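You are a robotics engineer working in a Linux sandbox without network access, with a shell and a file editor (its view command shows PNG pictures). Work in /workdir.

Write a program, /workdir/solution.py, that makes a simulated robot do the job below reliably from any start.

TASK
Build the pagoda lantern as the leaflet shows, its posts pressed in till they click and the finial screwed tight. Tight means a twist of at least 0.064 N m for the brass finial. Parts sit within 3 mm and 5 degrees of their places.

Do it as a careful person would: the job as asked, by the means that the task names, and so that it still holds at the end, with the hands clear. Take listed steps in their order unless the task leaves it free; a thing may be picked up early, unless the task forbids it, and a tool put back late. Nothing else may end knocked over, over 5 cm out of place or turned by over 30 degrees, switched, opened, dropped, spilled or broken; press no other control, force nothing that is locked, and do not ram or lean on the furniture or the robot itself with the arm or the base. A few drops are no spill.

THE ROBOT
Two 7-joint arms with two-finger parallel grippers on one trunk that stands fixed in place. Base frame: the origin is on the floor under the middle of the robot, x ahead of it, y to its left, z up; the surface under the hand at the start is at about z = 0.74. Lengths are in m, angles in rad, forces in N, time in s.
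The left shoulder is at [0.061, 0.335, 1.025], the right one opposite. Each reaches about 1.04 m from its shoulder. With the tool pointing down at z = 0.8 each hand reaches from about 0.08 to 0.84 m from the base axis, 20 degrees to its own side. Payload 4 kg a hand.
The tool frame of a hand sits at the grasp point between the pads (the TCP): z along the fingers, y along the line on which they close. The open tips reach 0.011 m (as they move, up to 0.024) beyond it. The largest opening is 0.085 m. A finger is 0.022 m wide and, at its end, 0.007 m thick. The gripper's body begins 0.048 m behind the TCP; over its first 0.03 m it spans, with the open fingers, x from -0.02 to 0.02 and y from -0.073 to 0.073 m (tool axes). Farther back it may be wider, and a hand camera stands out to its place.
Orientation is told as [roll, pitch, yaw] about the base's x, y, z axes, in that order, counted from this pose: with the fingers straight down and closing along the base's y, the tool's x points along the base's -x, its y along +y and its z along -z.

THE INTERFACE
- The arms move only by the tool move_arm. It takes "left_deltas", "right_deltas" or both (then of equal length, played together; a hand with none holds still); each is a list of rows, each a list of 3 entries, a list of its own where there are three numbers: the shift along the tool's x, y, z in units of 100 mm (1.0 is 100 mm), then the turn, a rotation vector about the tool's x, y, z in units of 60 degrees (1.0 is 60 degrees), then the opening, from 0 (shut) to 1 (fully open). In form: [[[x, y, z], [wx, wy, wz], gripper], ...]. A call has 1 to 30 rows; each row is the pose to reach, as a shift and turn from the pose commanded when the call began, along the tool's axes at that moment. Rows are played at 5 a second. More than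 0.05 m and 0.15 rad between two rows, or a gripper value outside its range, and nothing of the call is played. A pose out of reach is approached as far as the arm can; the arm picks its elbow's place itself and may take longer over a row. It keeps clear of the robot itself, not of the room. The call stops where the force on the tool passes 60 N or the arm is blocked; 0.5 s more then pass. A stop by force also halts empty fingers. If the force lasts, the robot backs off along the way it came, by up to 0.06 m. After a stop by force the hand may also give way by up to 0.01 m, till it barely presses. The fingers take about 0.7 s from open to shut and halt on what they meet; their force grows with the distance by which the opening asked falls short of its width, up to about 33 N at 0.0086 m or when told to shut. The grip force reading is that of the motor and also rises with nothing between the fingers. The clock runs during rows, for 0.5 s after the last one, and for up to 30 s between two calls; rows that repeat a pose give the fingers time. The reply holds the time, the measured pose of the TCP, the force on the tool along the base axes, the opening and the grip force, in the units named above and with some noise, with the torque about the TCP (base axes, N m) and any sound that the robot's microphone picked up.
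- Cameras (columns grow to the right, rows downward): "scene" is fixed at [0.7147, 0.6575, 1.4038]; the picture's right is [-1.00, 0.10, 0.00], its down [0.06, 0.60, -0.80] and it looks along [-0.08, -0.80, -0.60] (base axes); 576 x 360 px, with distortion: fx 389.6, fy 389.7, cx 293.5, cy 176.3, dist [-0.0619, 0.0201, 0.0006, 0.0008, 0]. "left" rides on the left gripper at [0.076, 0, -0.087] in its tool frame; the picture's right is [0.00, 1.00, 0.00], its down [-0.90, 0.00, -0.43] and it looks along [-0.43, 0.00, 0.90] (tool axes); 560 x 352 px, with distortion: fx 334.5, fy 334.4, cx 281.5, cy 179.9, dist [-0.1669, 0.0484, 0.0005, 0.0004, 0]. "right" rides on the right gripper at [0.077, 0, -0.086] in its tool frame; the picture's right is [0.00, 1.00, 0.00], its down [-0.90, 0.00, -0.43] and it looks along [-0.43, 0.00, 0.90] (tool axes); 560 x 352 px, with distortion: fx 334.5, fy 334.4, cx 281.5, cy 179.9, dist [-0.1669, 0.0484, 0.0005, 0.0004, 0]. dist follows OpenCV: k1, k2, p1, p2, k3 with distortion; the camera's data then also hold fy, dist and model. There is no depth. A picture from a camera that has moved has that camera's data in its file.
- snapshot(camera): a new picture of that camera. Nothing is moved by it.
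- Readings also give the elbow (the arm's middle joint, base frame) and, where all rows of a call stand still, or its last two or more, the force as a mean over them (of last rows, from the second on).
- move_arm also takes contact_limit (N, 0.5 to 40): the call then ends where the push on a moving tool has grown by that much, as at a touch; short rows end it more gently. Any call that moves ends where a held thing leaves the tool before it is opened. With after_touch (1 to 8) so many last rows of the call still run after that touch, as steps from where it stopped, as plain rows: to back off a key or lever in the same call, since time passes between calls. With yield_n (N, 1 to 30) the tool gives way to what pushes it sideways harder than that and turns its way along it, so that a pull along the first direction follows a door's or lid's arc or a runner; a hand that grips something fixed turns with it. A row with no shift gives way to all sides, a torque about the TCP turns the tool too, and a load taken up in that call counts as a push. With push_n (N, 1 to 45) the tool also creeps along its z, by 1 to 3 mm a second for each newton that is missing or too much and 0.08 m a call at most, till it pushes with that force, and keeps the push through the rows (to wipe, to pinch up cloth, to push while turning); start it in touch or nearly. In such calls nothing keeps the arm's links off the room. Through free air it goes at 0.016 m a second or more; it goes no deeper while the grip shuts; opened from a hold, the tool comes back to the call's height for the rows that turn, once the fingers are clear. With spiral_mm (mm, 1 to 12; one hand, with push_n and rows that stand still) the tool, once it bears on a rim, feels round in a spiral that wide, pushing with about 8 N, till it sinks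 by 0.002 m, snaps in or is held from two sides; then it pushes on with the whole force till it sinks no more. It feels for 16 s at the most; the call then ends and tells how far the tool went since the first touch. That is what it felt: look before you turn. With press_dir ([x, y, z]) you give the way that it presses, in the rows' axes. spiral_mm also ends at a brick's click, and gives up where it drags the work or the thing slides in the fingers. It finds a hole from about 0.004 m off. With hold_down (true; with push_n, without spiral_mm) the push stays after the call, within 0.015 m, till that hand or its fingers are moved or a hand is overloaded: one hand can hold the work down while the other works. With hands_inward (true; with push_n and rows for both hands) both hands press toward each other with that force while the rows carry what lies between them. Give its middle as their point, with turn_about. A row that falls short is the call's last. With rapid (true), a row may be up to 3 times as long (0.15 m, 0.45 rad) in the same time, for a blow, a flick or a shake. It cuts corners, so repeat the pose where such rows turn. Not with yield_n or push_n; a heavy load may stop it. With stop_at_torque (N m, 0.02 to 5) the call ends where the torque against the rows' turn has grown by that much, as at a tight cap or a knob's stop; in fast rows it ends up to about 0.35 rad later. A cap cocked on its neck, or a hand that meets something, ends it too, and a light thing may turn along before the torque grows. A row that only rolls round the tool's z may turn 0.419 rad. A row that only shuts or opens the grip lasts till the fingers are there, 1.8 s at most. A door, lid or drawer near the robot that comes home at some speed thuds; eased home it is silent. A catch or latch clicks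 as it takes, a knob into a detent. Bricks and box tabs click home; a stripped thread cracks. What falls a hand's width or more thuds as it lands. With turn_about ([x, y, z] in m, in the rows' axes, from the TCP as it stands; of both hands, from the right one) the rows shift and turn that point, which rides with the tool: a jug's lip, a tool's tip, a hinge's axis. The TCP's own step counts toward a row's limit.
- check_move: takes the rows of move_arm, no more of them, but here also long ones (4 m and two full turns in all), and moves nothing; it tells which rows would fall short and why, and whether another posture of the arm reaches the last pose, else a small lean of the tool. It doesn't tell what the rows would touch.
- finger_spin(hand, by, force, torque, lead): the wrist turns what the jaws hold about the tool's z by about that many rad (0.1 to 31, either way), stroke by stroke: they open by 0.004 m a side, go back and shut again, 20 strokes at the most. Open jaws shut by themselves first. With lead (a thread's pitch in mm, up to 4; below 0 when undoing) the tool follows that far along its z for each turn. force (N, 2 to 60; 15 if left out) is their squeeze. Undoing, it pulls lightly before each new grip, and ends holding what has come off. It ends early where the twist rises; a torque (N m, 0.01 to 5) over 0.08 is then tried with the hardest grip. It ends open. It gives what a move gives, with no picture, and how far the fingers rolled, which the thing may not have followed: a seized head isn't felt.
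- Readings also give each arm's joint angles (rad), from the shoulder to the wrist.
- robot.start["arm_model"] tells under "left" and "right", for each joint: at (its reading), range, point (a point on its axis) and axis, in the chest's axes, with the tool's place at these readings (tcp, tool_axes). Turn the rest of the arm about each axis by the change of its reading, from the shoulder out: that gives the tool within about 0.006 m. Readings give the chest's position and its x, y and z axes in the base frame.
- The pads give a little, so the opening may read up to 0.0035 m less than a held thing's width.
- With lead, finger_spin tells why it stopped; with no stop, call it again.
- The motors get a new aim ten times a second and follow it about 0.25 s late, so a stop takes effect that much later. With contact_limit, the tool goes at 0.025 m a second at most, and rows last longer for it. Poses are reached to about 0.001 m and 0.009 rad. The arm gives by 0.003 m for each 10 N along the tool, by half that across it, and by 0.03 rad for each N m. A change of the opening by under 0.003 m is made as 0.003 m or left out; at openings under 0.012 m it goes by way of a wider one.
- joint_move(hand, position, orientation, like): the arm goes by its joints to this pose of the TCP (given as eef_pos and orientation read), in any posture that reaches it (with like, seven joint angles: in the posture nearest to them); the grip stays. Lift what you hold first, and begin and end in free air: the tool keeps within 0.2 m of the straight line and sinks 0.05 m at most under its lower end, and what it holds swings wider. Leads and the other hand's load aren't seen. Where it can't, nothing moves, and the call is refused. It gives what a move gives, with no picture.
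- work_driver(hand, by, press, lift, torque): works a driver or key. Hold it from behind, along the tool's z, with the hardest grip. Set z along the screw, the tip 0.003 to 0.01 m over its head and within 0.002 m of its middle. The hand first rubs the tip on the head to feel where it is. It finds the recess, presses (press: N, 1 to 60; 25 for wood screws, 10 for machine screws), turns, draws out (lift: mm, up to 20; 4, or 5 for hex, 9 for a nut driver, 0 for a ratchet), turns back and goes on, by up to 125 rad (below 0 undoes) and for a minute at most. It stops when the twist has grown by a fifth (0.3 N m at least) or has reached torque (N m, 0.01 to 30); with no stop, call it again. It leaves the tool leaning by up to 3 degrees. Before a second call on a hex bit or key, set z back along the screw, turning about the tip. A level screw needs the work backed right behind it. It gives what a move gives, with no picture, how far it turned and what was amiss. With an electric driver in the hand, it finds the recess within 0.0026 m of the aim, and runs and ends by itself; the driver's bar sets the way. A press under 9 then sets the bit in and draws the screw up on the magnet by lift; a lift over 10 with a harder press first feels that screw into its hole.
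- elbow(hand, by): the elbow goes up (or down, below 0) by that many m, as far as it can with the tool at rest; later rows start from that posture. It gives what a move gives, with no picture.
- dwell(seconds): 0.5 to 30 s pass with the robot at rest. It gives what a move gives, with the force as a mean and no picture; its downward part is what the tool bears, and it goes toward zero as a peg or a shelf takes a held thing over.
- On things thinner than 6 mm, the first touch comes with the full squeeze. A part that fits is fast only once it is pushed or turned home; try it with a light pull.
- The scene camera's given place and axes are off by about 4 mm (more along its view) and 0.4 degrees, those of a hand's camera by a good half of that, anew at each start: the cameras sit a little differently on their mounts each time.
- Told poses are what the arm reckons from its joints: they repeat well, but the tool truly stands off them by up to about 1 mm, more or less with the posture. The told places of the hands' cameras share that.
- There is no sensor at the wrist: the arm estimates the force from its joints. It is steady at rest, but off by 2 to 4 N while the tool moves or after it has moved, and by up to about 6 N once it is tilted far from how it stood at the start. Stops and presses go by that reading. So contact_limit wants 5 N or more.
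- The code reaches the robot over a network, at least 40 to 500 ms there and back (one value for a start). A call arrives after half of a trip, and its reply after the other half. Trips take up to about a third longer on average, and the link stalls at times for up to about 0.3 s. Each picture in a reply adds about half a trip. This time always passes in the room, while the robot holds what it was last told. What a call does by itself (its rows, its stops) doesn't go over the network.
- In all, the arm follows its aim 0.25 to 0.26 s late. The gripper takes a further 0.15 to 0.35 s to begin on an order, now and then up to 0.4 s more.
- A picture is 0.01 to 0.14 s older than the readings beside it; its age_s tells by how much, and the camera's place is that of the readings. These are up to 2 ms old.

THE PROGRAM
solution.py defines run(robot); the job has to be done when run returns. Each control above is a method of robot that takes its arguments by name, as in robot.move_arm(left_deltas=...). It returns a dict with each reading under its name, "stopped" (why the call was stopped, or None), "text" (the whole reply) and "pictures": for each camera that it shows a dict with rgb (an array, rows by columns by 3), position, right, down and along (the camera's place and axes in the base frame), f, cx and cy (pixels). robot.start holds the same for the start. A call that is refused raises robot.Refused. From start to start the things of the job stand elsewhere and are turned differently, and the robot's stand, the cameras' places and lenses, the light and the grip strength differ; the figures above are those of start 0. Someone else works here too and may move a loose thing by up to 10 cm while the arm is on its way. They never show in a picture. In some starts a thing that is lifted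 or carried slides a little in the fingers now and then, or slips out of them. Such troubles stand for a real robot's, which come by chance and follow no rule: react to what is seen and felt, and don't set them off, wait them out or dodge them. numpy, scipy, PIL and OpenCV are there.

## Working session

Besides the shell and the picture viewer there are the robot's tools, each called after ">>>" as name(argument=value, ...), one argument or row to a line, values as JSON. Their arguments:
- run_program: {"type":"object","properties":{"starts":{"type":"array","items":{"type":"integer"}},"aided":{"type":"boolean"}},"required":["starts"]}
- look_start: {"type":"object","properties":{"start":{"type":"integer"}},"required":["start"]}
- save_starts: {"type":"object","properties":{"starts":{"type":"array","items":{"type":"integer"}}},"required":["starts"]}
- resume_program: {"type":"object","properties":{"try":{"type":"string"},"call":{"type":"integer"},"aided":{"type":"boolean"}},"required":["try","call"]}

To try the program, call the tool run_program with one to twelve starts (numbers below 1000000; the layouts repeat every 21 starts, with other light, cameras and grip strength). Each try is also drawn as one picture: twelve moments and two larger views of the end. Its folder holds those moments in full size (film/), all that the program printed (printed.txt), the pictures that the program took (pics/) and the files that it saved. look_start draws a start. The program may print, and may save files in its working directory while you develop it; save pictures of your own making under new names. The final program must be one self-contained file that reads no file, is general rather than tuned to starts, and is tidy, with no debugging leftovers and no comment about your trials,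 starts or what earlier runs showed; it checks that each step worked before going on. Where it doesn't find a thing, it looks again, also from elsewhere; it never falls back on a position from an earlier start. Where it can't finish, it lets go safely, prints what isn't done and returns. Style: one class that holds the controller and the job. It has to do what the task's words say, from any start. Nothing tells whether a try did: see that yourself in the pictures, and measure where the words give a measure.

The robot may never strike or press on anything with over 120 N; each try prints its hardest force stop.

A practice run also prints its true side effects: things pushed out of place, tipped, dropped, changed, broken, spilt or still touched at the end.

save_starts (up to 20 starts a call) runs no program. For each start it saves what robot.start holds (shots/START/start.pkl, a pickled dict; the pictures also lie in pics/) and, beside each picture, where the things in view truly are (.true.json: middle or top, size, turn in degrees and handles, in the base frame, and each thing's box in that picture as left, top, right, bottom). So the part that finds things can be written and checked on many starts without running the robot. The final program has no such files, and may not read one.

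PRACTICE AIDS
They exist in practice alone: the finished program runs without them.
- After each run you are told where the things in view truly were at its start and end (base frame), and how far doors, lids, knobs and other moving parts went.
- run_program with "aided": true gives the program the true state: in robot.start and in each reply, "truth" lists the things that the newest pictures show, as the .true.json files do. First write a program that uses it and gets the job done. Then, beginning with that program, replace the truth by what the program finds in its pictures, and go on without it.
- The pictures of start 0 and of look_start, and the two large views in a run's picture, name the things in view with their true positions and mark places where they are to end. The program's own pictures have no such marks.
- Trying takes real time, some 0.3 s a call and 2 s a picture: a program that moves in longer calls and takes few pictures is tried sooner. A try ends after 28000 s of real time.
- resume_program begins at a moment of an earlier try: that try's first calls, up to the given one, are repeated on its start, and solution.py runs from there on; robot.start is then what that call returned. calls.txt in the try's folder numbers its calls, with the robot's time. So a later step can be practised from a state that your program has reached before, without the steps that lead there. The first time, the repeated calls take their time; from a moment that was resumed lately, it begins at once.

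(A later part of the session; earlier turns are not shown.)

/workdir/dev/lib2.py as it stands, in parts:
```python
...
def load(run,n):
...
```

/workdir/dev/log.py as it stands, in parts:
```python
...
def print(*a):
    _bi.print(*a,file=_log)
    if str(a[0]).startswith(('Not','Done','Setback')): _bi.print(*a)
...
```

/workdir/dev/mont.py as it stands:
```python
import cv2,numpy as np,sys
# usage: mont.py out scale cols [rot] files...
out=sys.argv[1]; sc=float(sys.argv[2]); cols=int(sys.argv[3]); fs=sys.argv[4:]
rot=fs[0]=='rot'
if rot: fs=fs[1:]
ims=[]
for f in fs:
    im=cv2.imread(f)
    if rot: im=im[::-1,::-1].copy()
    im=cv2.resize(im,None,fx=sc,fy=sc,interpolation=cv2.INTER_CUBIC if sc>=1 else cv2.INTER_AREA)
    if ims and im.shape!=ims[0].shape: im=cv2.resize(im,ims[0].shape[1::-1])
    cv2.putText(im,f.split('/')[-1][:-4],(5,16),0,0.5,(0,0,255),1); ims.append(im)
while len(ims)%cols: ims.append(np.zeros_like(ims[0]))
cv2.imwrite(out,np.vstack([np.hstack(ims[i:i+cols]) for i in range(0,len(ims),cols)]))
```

```bash
cd /workdir; cat src/a_head.py src/b_arm.py
```

```text
"""Builds the pagoda lantern: four posts, the votive, four panes, the roof and the finial.

Poses are 4 x 4 matrices in the base frame. A thing's own frame lies in the middle of its
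foot, with z up its axis. Lengths are in m, angles in rad, forces in N.
"""
import re
from copy import copy, deepcopy
from functools import partial
from types import SimpleNamespace as Record

import cv2
import numpy as np
from scipy.ndimage import (binary_dilation, binary_opening, distance_transform_edt, gaussian_filter1d, label,
                           maximum_filter)
from scipy.spatial import ConvexHull
from scipy.spatial.transform import Rotation

HANDS = ("left", "right")
UP = np.array([0.0, 0.0, 1.0])
TABLE = 0.74

# The arm and the gripper.
UPPER_ARM, FOREARM, WRIST, REACH = 0.4208, 0.3143, 0.3095, 0.731
FULL_OPENING, PAD = 0.085, 0.011
GIVE = 0.0008  # how far the arm's aim lies beyond the tool for each N of a push
FLIP = np.diag([1.0, -1.0, -1.0, 1.0])

# The map of the table: its corner, the size of a cell, the number of cells, and every other cell's place.
MAP_CORNER, CELL, MAP_SIZE = np.array([0.3, -0.7]), 0.002, (400, 700)
MAP_POINTS = np.dstack([MAP_CORNER + CELL * np.dstack(np.indices(MAP_SIZE)), np.zeros(MAP_SIZE)])[::2, ::2]

# The room that each thing takes, as boxes (half length, half width, bottom, top).
BOXES = {
    "plinth": [(0.072, 0.072, 0.0, 0.024), (0.026, 0.026, 0.024, 0.033)],
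    "post": [(0.008, 0.008, 0.0, 0.117)],
    "votive": [(0.02, 0.02, 0.0, 0.06)],
    "pane": [(0.0455, 0.0015, 0.0, 0.094)],
    "roof": [(0.081, 0.081, 0.0, 0.03), (0.048, 0.048, 0.03, 0.046), (0.028, 0.028, 0.046, 0.06),
             (0.016, 0.016, 0.06, 0.08), (0.003, 0.003, 0.08, 0.089)],
    "finial": [(0.0135, 0.0135, 0.0, 0.04)],
    "post block": [(0.055, 0.055, 0.0, 0.022)],
    "pane block": [(0.055, 0.095, 0.0, 0.026)],
}

# How each part is held: its width and the jaws' gap around it, the height of the grip on it, the fingertips'
# least height over its foot, the number of ways round, how far the fingertips reach past the grip, the greatest
# lean, the lift that frees it, the room for it to slide down in the fingers, and the price of holding it so.
hold = partial(Record, depth=PAD, lean=1.05, lift=0.06, slide=0.01, price=0.0, by_ends=False)
GRIPS = {
    "plinth": hold(width=0.05, gap=0.07, height=0.03, floor=0.0255, ways=12, lean=0.31),
    "post": hold(width=0.016, gap=0.032, height=0.099, floor=0.004, ways=4),
    "votive": hold(width=0.04, gap=0.054, height=0.05, floor=0.003, ways=24),
    "pane": hold(width=0.003, gap=0.018, height=0.077, floor=0.003, ways=2, lean=0.85, lift=0.132),
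    "roof": hold(width=0.032, gap=0.052, height=0.07, floor=0.0605, ways=4, lean=0.75),
    "finial": hold(width=0.027, gap=0.044, height=0.022, floor=0.0025, ways=36, depth=0.016),
}

# A pane is held deeper, and so more safely, where there is room. A lying part whose sides leave no room is held
# by its ends, with the jaws turned off its axis by one of the skews.
OTHER_GRIPS = {
    "pane": hold(width=0.003, gap=0.018, height=0.06, floor=0.003, ways=2, lean=0.85, lift=0.149, slide=0.027,
                 price=-3.0),
    "votive": hold(width=0.06, gap=0.074, height=0.03, floor=0.003, ways=60, price=100.0, by_ends=True, skews=[0.0]),
    "finial": hold(width=0.04, gap=0.054, height=0.02, floor=0.0025, ways=60, price=100.0, by_ends=True,
                   skews=[-0.3, 0.0, 0.3]),
}

# The parts in the leaflet's order: how far above its seat each enters, from what height up it counts as snagged,
# the push with which it then feels for the way in, and how far short of its seat it may be let go.
PARTS = {
    "post": Record(entry=0.011, snag=0.004, push=12, short=0.004),
    "votive": Record(entry=0.009, snag=0.004, push=8, short=0.004),
    "pane": Record(entry=0.105, snag=0.09, push=6, short=0.05),
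    "roof": Record(entry=0.01, snag=0.007, push=8, short=0.007),
    "finial": Record(entry=0.003, snag=0.002, push=8, short=0.006),
}
STUD_HEIGHT, THREAD_LENGTH, THREAD_PITCH = 0.086, 0.006, 0.001
TIGHT = 0.13  # N m: twice the twist that is asked for
SPARE_REACH = 0.007  # reach that a rehearsal leaves unused
SCATTER = 0.17  # how far from the hand a part that slips out may come to rest
STOPOVER = 3.0  # the cost of putting a part down on its way
PATIENCE = 7  # the number of setbacks over one part after which the job is given up

# How freely a fit may shift and turn a thing on the table, in a holder, in the hand or fallen, and a camera.
ON_TABLE = np.array([0.003, 0.003, 0.0, 0.0, 0.0, 0.1])
IN_PLACE = np.array([0.001, 0.001, 0.0, 0.0, 0.0, 0.02])
SLIDING = np.array([0.001, 0.001, 0.005, 0.0, 0.0, 0.02])
ANYHOW = np.array([0.005, 0.005, 0.005, 0.05, 0.05, 0.05])
ON_MOUNT = np.array([0.002, 0.002, 0.003, 0.004, 0.004, 0.004])


class Setback(Exception):
    """Something went otherwise than planned, so the table has to be looked over anew."""


def pose(x=0.0, y=0.0, z=0.0, yaw=0.0, lean=0.0, side=0.0):
    """The pose, or an array of poses, at a point and turned by yaw, then lean, then side."""
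    x, y, z, yaw, lean, side = np.broadcast_arrays(x, y, z, yaw, lean, side)
    turns = Rotation.from_euler("ZYX", np.stack([yaw, -lean, side], -1).reshape(-1, 3))
    result = np.tile(np.eye(4), x.shape + (1, 1))
    result[..., :3, :3] = turns.as_matrix().reshape(x.shape + (3, 3))
    result[..., :3, 3] = np.stack([x, y, z], -1)
    return result


def tool(*numbers, **named):
    """A pose of the tool: fingers down, the camera on the side of yaw, the fingers leaning there."""
    return pose(*numbers, **named) @ FLIP


def tool_numbers(tools, near=0.0):
    """The inverse of tool(), with the yaw that lies nearest to the given one."""
    yaw = near + wrap(np.arctan2(tools[..., 1, 0], tools[..., 0, 0]) - near)
    lean = np.arcsin(np.clip(tools[..., 2, 0], -1, 1))
    side = np.arctan2(-tools[..., 2, 1], -tools[..., 2, 2])
    return np.concatenate([tools[..., :3, 3], np.stack([yaw, lean, side], -1)], -1)


def wrap(angle):
    return (angle + np.pi) % (2 * np.pi) - np.pi


def unit(vectors):
    return vectors / (np.linalg.norm(vectors, axis=-1, keepdims=True) + 1e-12)


def raised(poses, by):
    return pose(z=by) @ poses


def placed(poses, points):
    """Points given in the frame of a pose, or of each pose, in the base frame."""
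    return points @ np.swapaxes(poses[..., :3, :3], -1, -2) + poses[..., None, :3, 3]


def distance(first, second):
    return np.linalg.norm(first[..., :3, 3] - second[..., :3, 3], axis=-1)


def yaw_of(frame):
    return np.arctan2(frame[1, 0], frame[0, 0])


def upright(frame):
    return frame[2, 2] > 0.9


def look_up(table_map, points):
    """The values of a map of the table under points."""
    cells = np.clip(np.round((points[..., :2] - MAP_CORNER) / CELL).astype(int), 0, np.array(MAP_SIZE) - 1)
    return table_map[cells[..., 0], cells[..., 1]]


def box_points(box, count=2):
    """A grid of points that fills a box, with so many along each edge."""
    length, width, bottom, top = box
    steps = np.linspace(-1, 1, count)
    return np.array([(length * a, width * b, (bottom + top + (top - bottom) * c) / 2)
                     for a in steps for b in steps for c in steps])


def middle(thing):
    return placed(thing.pose, box_points(BOXES[thing.kind][0])).mean(0)


def fingertip(opening):
    """How far the fingertips reach beyond the TCP."""
    return np.sqrt(0.0575 ** 2 - (opening / 2 - 0.0057) ** 2) - 0.033


def hand_points(opening):
    """Points on the fingers, and on the rest of the hand, in the tool frame."""
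    half, tip = opening / 2, fingertip(opening)
    outline = [(0, 0, 11), (7, 0, 11), (0, 8, 11), (8, 8, 11), (0, 16, 11), (10, 16, 11),
               (0, 26, 11), (12, 26, 11), (0, 37, 11), (8, 40, 19), (15, 42, 19), (24, 44, 13),
               (32, 51, 13), (36, 60, 10), (6, 52, 19), (18, 54, 19)]
    fingers = [(a * width / 1e3, b * (half + out / 1e3), tip - back / 1e3)
               for out, back, width in outline for a in (-1, 0, 1) for b in (-1, 1)]
    body = [(x, y, -0.048) for x in (-0.02, 0, 0.02) for y in np.linspace(-1, 1, 9) * (half + 0.04)]
    body += [(x, y, z) for x in (-0.02, 0.02) for y in np.linspace(-0.066, 0.066, 9) for z in (-0.062, -0.08)]
    body += [(x, y, -0.087 + 0.47 * (x - 0.076)) for x in np.linspace(0.04, 0.1, 5) for y in (-0.021, 0, 0.021)]
    body += [(x, y, z) for x, z in ((0.108, -0.1), (-0.045, -0.1), (-0.068, -0.1), (-0.068, -0.12),
                                    (-0.068, -0.14)) for y in (-0.024, -0.008, 0.008, 0.024)]
    body += [(0.09, y, z) for y in np.linspace(-0.045, 0.045, 5) for z in (-0.15, -0.19)]
    body += [(0.046 * np.cos(a), 0.046 * np.sin(a), z) for a in np.arange(10) * np.pi / 5
             for z in np.linspace(-0.095, -0.35, 11)]
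    return np.array(fingers), np.array(body)


def stances(kind):
    """The ways in which a thing can stand or lie on the table."""
    lying = {"post": (0.0079, np.pi / 2, 0.06), "votive": (0.02, np.pi / 2, 0.03), "finial": (0.0135, 1.47, 0.022)}
    if kind not in lying:
        return [pose(z=TABLE)]
    height, tilt, centre = lying[kind]
    return [pose(z=TABLE), pose(z=TABLE + height, lean=tilt) @ pose(z=-centre)]


def kit():
    """The things of the job, as yet unplaced, with the posts and the panes in their blocks.

    Each has its holder, whether it is home in the lantern, how far short of home it was left, and where
    it was last held.
    """
    def thing(kind, x=0.0, y=0.0, z=0.0, holder=None):
        return Record(kind=kind, pose=pose(x, y, TABLE + z), holder=holder, home=False, short=0.0, last_held=None)

    posts, panes = thing("post block"), thing("pane block")
    return [thing("plinth"), thing("roof"), posts, panes, thing("votive"), thing("finial"),
            *(thing("post", x, y, 0.01, posts) for x in (-0.03, 0.03) for y in (-0.03, 0.03)),
            *(thing("pane", 0.0, y, 0.006, panes) for y in (-0.075, -0.025, 0.025, 0.075))]


def seats(kind):
    """Where parts of a kind belong, in the plinth's frame: a list of places, each in every way round."""
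    quarters = np.arange(4) * np.pi / 2
    if kind == "post":
        return [pose(yaw=turn) @ pose(0.05, 0.05, 0.013, quarters) for turn in quarters]
    if kind == "pane":
        return [pose(yaw=turn) @ pose(0.0, 0.05, 0.024, quarters[::2]) for turn in quarters]
    if kind == "roof":
        return [pose(z=0.119, yaw=quarters)]
    height = 0.024 if kind == "votive" else 0.119 + STUD_HEIGHT
    return [pose(z=height, yaw=np.arange(12) * np.pi / 6)]


class LanternBuilder:
    """The controller of both arms, and the job."""

    def __init__(self, robot):
        self.robot = robot
        self.reading = robot.start
        chest, axes = np.array(robot.start["chest position"]), np.array(robot.start["chest axes"])
        self.shoulder = {hand: chest + robot.start["arm_model"][hand]["point"][1] @ axes for hand in HANDS}
        self.aim = {hand: self.measured(hand) for hand in HANDS}
        self.opening = {hand: FULL_OPENING for hand in HANDS}
        self.rig, self.mount, self.balance = {}, {}, {}
        self.reach = REACH
        self.held = None
        self.clicked = False
        self.things = kit()
        self.plinth = self.things[0]
        self.clutter = np.full(MAP_SIZE, TABLE + 0.13, np.float32)
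        self.bare = None

    # ---------------------------------------------------------------- moving the arms

    def call(self, control, **arguments):
        """Uses a control of the robot, keeps its readings and tells whether it was stopped."""
        self.reading = {**self.reading, **getattr(self.robot, control)(**arguments)}
        self.clicked |= bool(re.search("heard:.*(snap|click)", self.reading["text"]))
        return bool(self.reading["stopped"])

    def measured(self, hand):
        roll, pitch, yaw = self.reading[hand + "_orientation"]
        return pose(*self.reading[hand + "_eef_pos"], yaw, -pitch, roll) @ tool(yaw=np.pi)

    def bearing(self, hand, frame):
        x, y = frame[:2, 3] - self.shoulder[hand][:2]
        return np.arctan2(y, x)

    def nearest_hand(self, thing):
        return min(HANDS, key=lambda hand: np.linalg.norm(thing.pose[:3, 3] - self.shoulder[hand]))

    def line(self, hand, start, end, step=0.04, turn_step=0.135):
        """Poses from start to end, turning the way round that keeps the wrist off its stop."""
        first, last = (tool_numbers(frame, self.bearing(hand, frame)) for frame in (start, end))
        change = last - first
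        turn = np.hypot(change[3], np.linalg.norm(change[4:])) + 0.5 * min(abs(change[3]), abs(change[5]))
        count = int(max(np.linalg.norm(change[:3]) / step, turn / turn_step)) + 1
        return tool(*(first + change * np.linspace(0, 1, count + 1)[1:, None]).T)

    def play(self, hand, poses, **options):
        """Moves through the poses and tells whether it was stopped on the way."""
        for first in range(0, len(poses), 20):
            part = np.array(poses[first:first + 20])
            rows = [[(10 * step[:3, 3]).tolist(),
                     (Rotation.from_matrix(step[:3, :3]).as_rotvec() * 3 / np.pi).tolist(),
                     self.opening[hand] / FULL_OPENING] for step in np.linalg.inv(self.aim[hand]) @ part]
            stopped = self.call("move_arm", **{hand + "_deltas": rows}, **options)
            stopped = stopped or "out of reach" in self.reading["text"]
            self.aim[hand] = self.measured(hand) if stopped or "push_n" in options else part[-1]
            self.check_hold()
            if stopped:
                return True
        return False

    def check_hold(self):
        """Makes sure that a held thing is still there; one that isn't is first looked for where it came from."""
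        held = self.held
        if held and self.reading[held.hand + "_opening"] < 0.35 * held.rule.width:
            held.thing.last_held = self.measured(held.hand)[:2, 3]
            held.thing.pose, held.thing.holder, self.held = held.origin, held.holder, None
            raise Setback(f"the {held.thing.kind} slipped out of the fingers")

    def trim(self, hand, share):
        """In free air, takes a share of the tool's error for a slip in the reckoning of its aim."""
        aim = tool_numbers(self.aim[hand])
        self.aim[hand] = tool(*(aim + share * (tool_numbers(self.measured(hand), aim[3]) - aim)))

    def fly(self, hand, poses):
        """Moves through poses that lie in free air."""
        if self.play(hand, poses):
            raise Setback(f"the {hand} hand was stopped on its way")
        self.trim(hand, 0.6)

    def move(self, hand, target, step=0.025):
        self.fly(hand, self.line(hand, self.aim[hand], target, step))

    def feel(self, hand, target, limit=6.0, step=0.004):
        """Moves straight until it touches something, and tells whether it did."""
        return self.play(hand, self.line(hand, self.aim[hand], target, step), contact_limit=limit)

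    def push(self, hand, force, rows, **options):
        """Pushes straight down with a force for the time of so many rows."""
        down = (-self.aim[hand][2, :3]).tolist()
        self.play(hand, [self.aim[hand]] * rows, push_n=force, press_dir=down, **options)

    def jaws(self, hand, opening):
        """Sets the jaws, waits for them and tells the width between them."""
        if opening != self.opening[hand]:
            self.opening[hand] = opening
            self.play(hand, [self.aim[hand]] * 3)
        return self.reading[hand + "_opening"]

    def swing(self, hand, target):
        """Goes by the joints into a posture with the elbow up and the wrist in mid range."""
        angles = Rotation.from_matrix((target @ tool(yaw=np.pi))[:3, :3]).as_euler("xyz")
        self.call("joint_move", hand=hand, position=target[:3, 3].tolist(), orientation=angles.tolist(),
                  like=[0.0, 0.5, -0.2, 1.5, 0.1, 1.0, 0.0])
        self.aim[hand] = self.measured(hand)

    def rest_pose(self, hand):
        return tool(0.5, 1.35 * self.shoulder[hand][1], 1.03, 0.0, 0.2)

    def rest(self, hand):
        if distance(self.aim[hand], self.rest_pose(hand)) > 0.05:
            self.fly(hand, self.route(hand, self.aim[hand], self.rest_pose(hand), self.things))

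    def twisted(self, hand):
        """Whether the elbow has drifted far out or the wrist has turned over."""
        angles = self.reading[hand + "_joint angles"]
        return abs(angles[2]) > 1.45 or abs(angles[4]) > 1.9 or angles[5] < -0.05

    def unwind(self, hand):
        """Rises well clear of the table and swings back into a good posture."""
        high = raised(self.rest_pose(hand), 0.1)
        self.play(hand, self.line(hand, self.aim[hand], raised(self.aim[hand], high[2, 3] - self.aim[hand][2, 3])))
        self.swing(hand, high)

    def travel(self, hand, target, opening=None):
        """Goes over everything on the table to the target, or as near above it as is clear, and sets the jaws."""
        self.rest(HANDS[hand == "left"])
        others = [thing for thing in self.things if not (self.held and thing is self.held.thing)]
        for _ in range(2):
            if self.twisted(hand):
                self.unwind(hand)
            self.fly(hand, self.route(hand, self.aim[hand], target, others, self.held, opening))
            if not self.twisted(hand):
                break
        if opening is not None:
            self.jaws(hand, opening)
```

```bash
cd /workdir; P=runs/044_start151/pics; python3 dev/mont.py view/p151.png 1.0 3 $P/{274,278,280,290,292,296,298,322,324,326,328,352}_left.png; for n in 278 296 298 322; do python3 -c "
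import json;d=json.load(open('$P/${n}_left.json'));print({k:d[k] for k in d if k in ('position','time_s','age_s','along')})"; done
```

```text
{'position': [0.6249, 0.2237, 0.9441], 'along': [-0.0462, 0.0049, -0.9989], 'age_s': 0.081}
{'position': [0.6502, 0.2721, 0.919], 'along': [-0.2476, 0.0184, -0.9687], 'age_s': 0.092}
{'position': [0.7445, 0.1261, 1.0822], 'along': [-0.1274, 0.2094, -0.9695], 'age_s': 0.089}
{'position': [0.5038, 0.1204, 1.1928], 'along': [0.0502, 0.0021, -0.9987], 'age_s': 0.098}
```

View /workdir/view/p151.png

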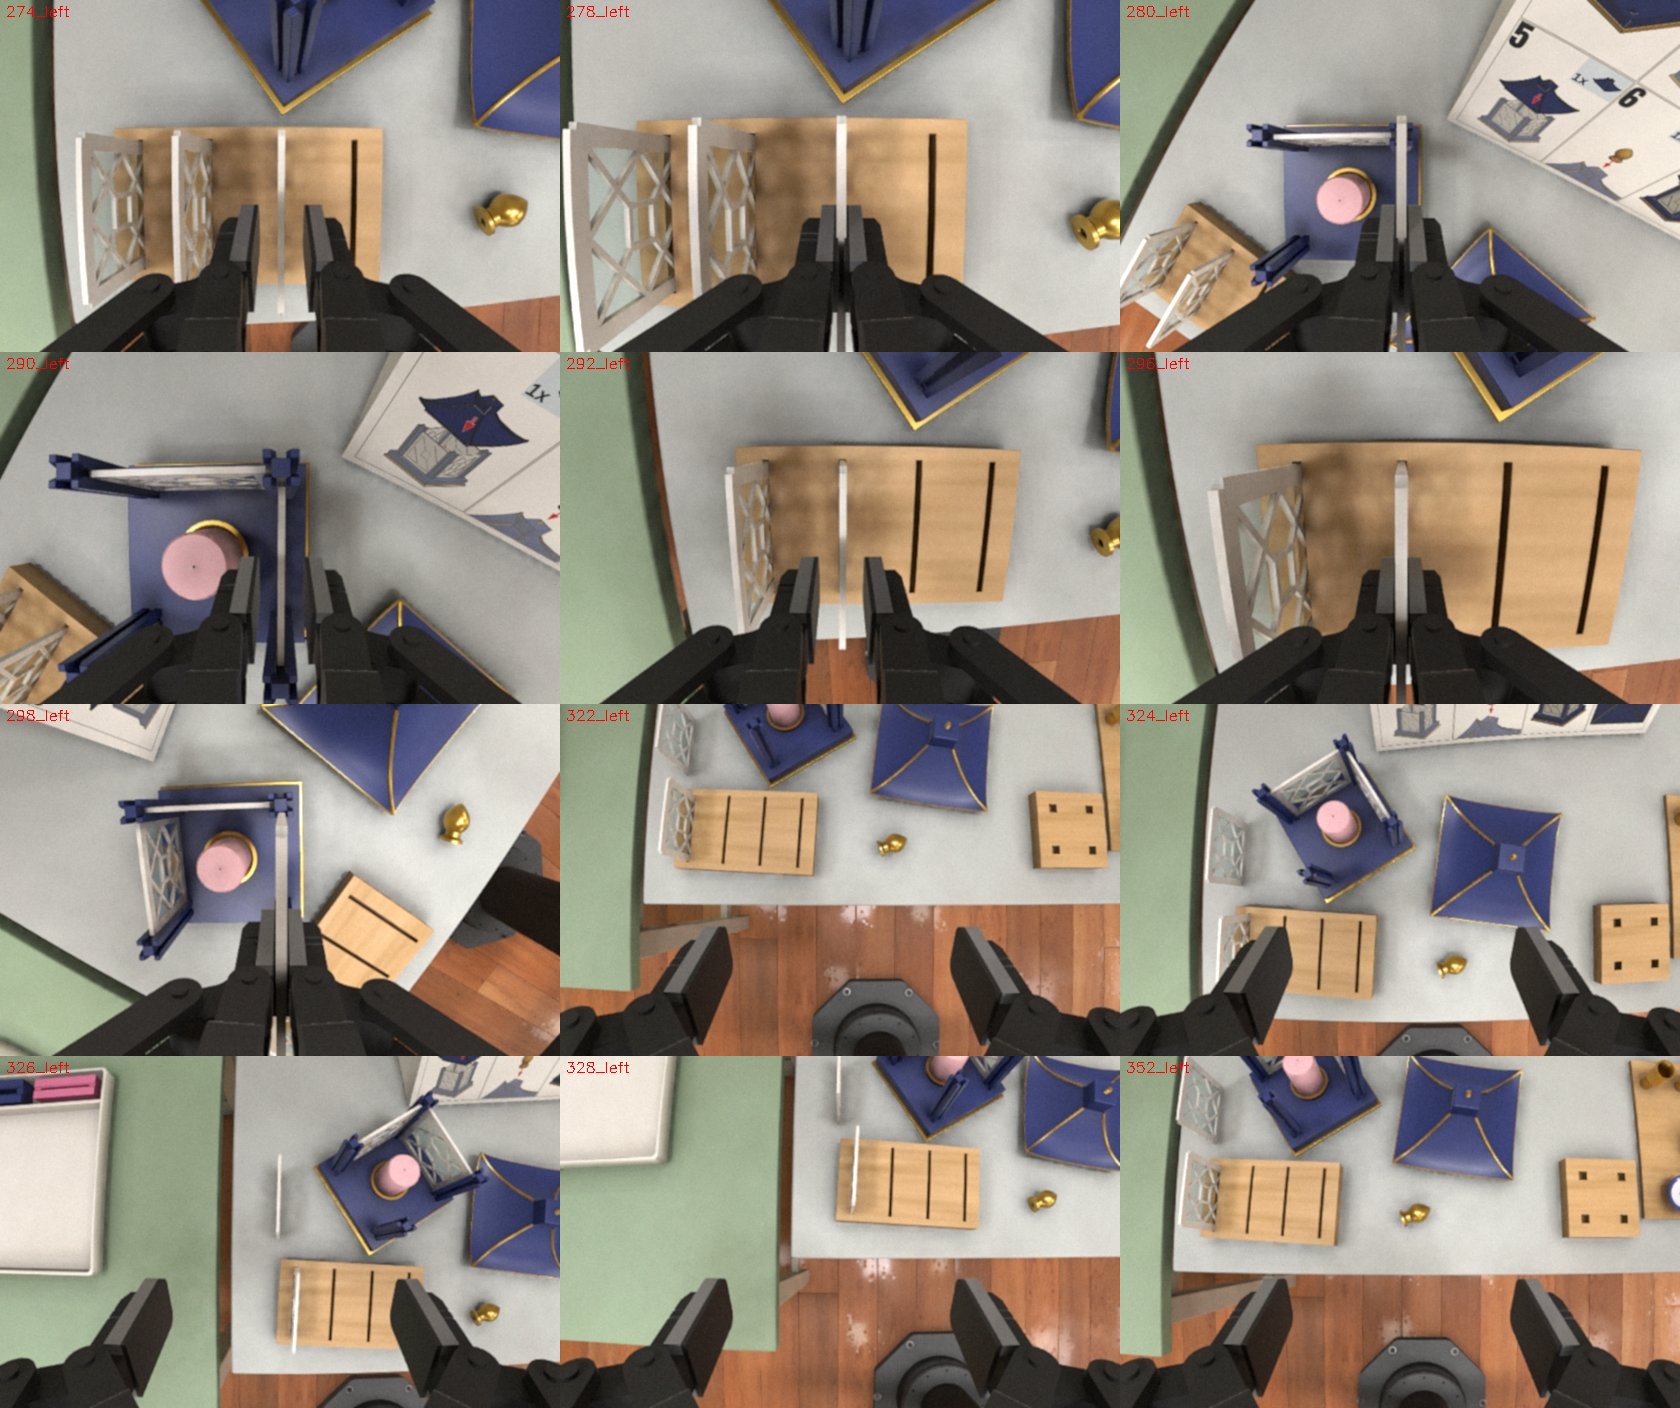

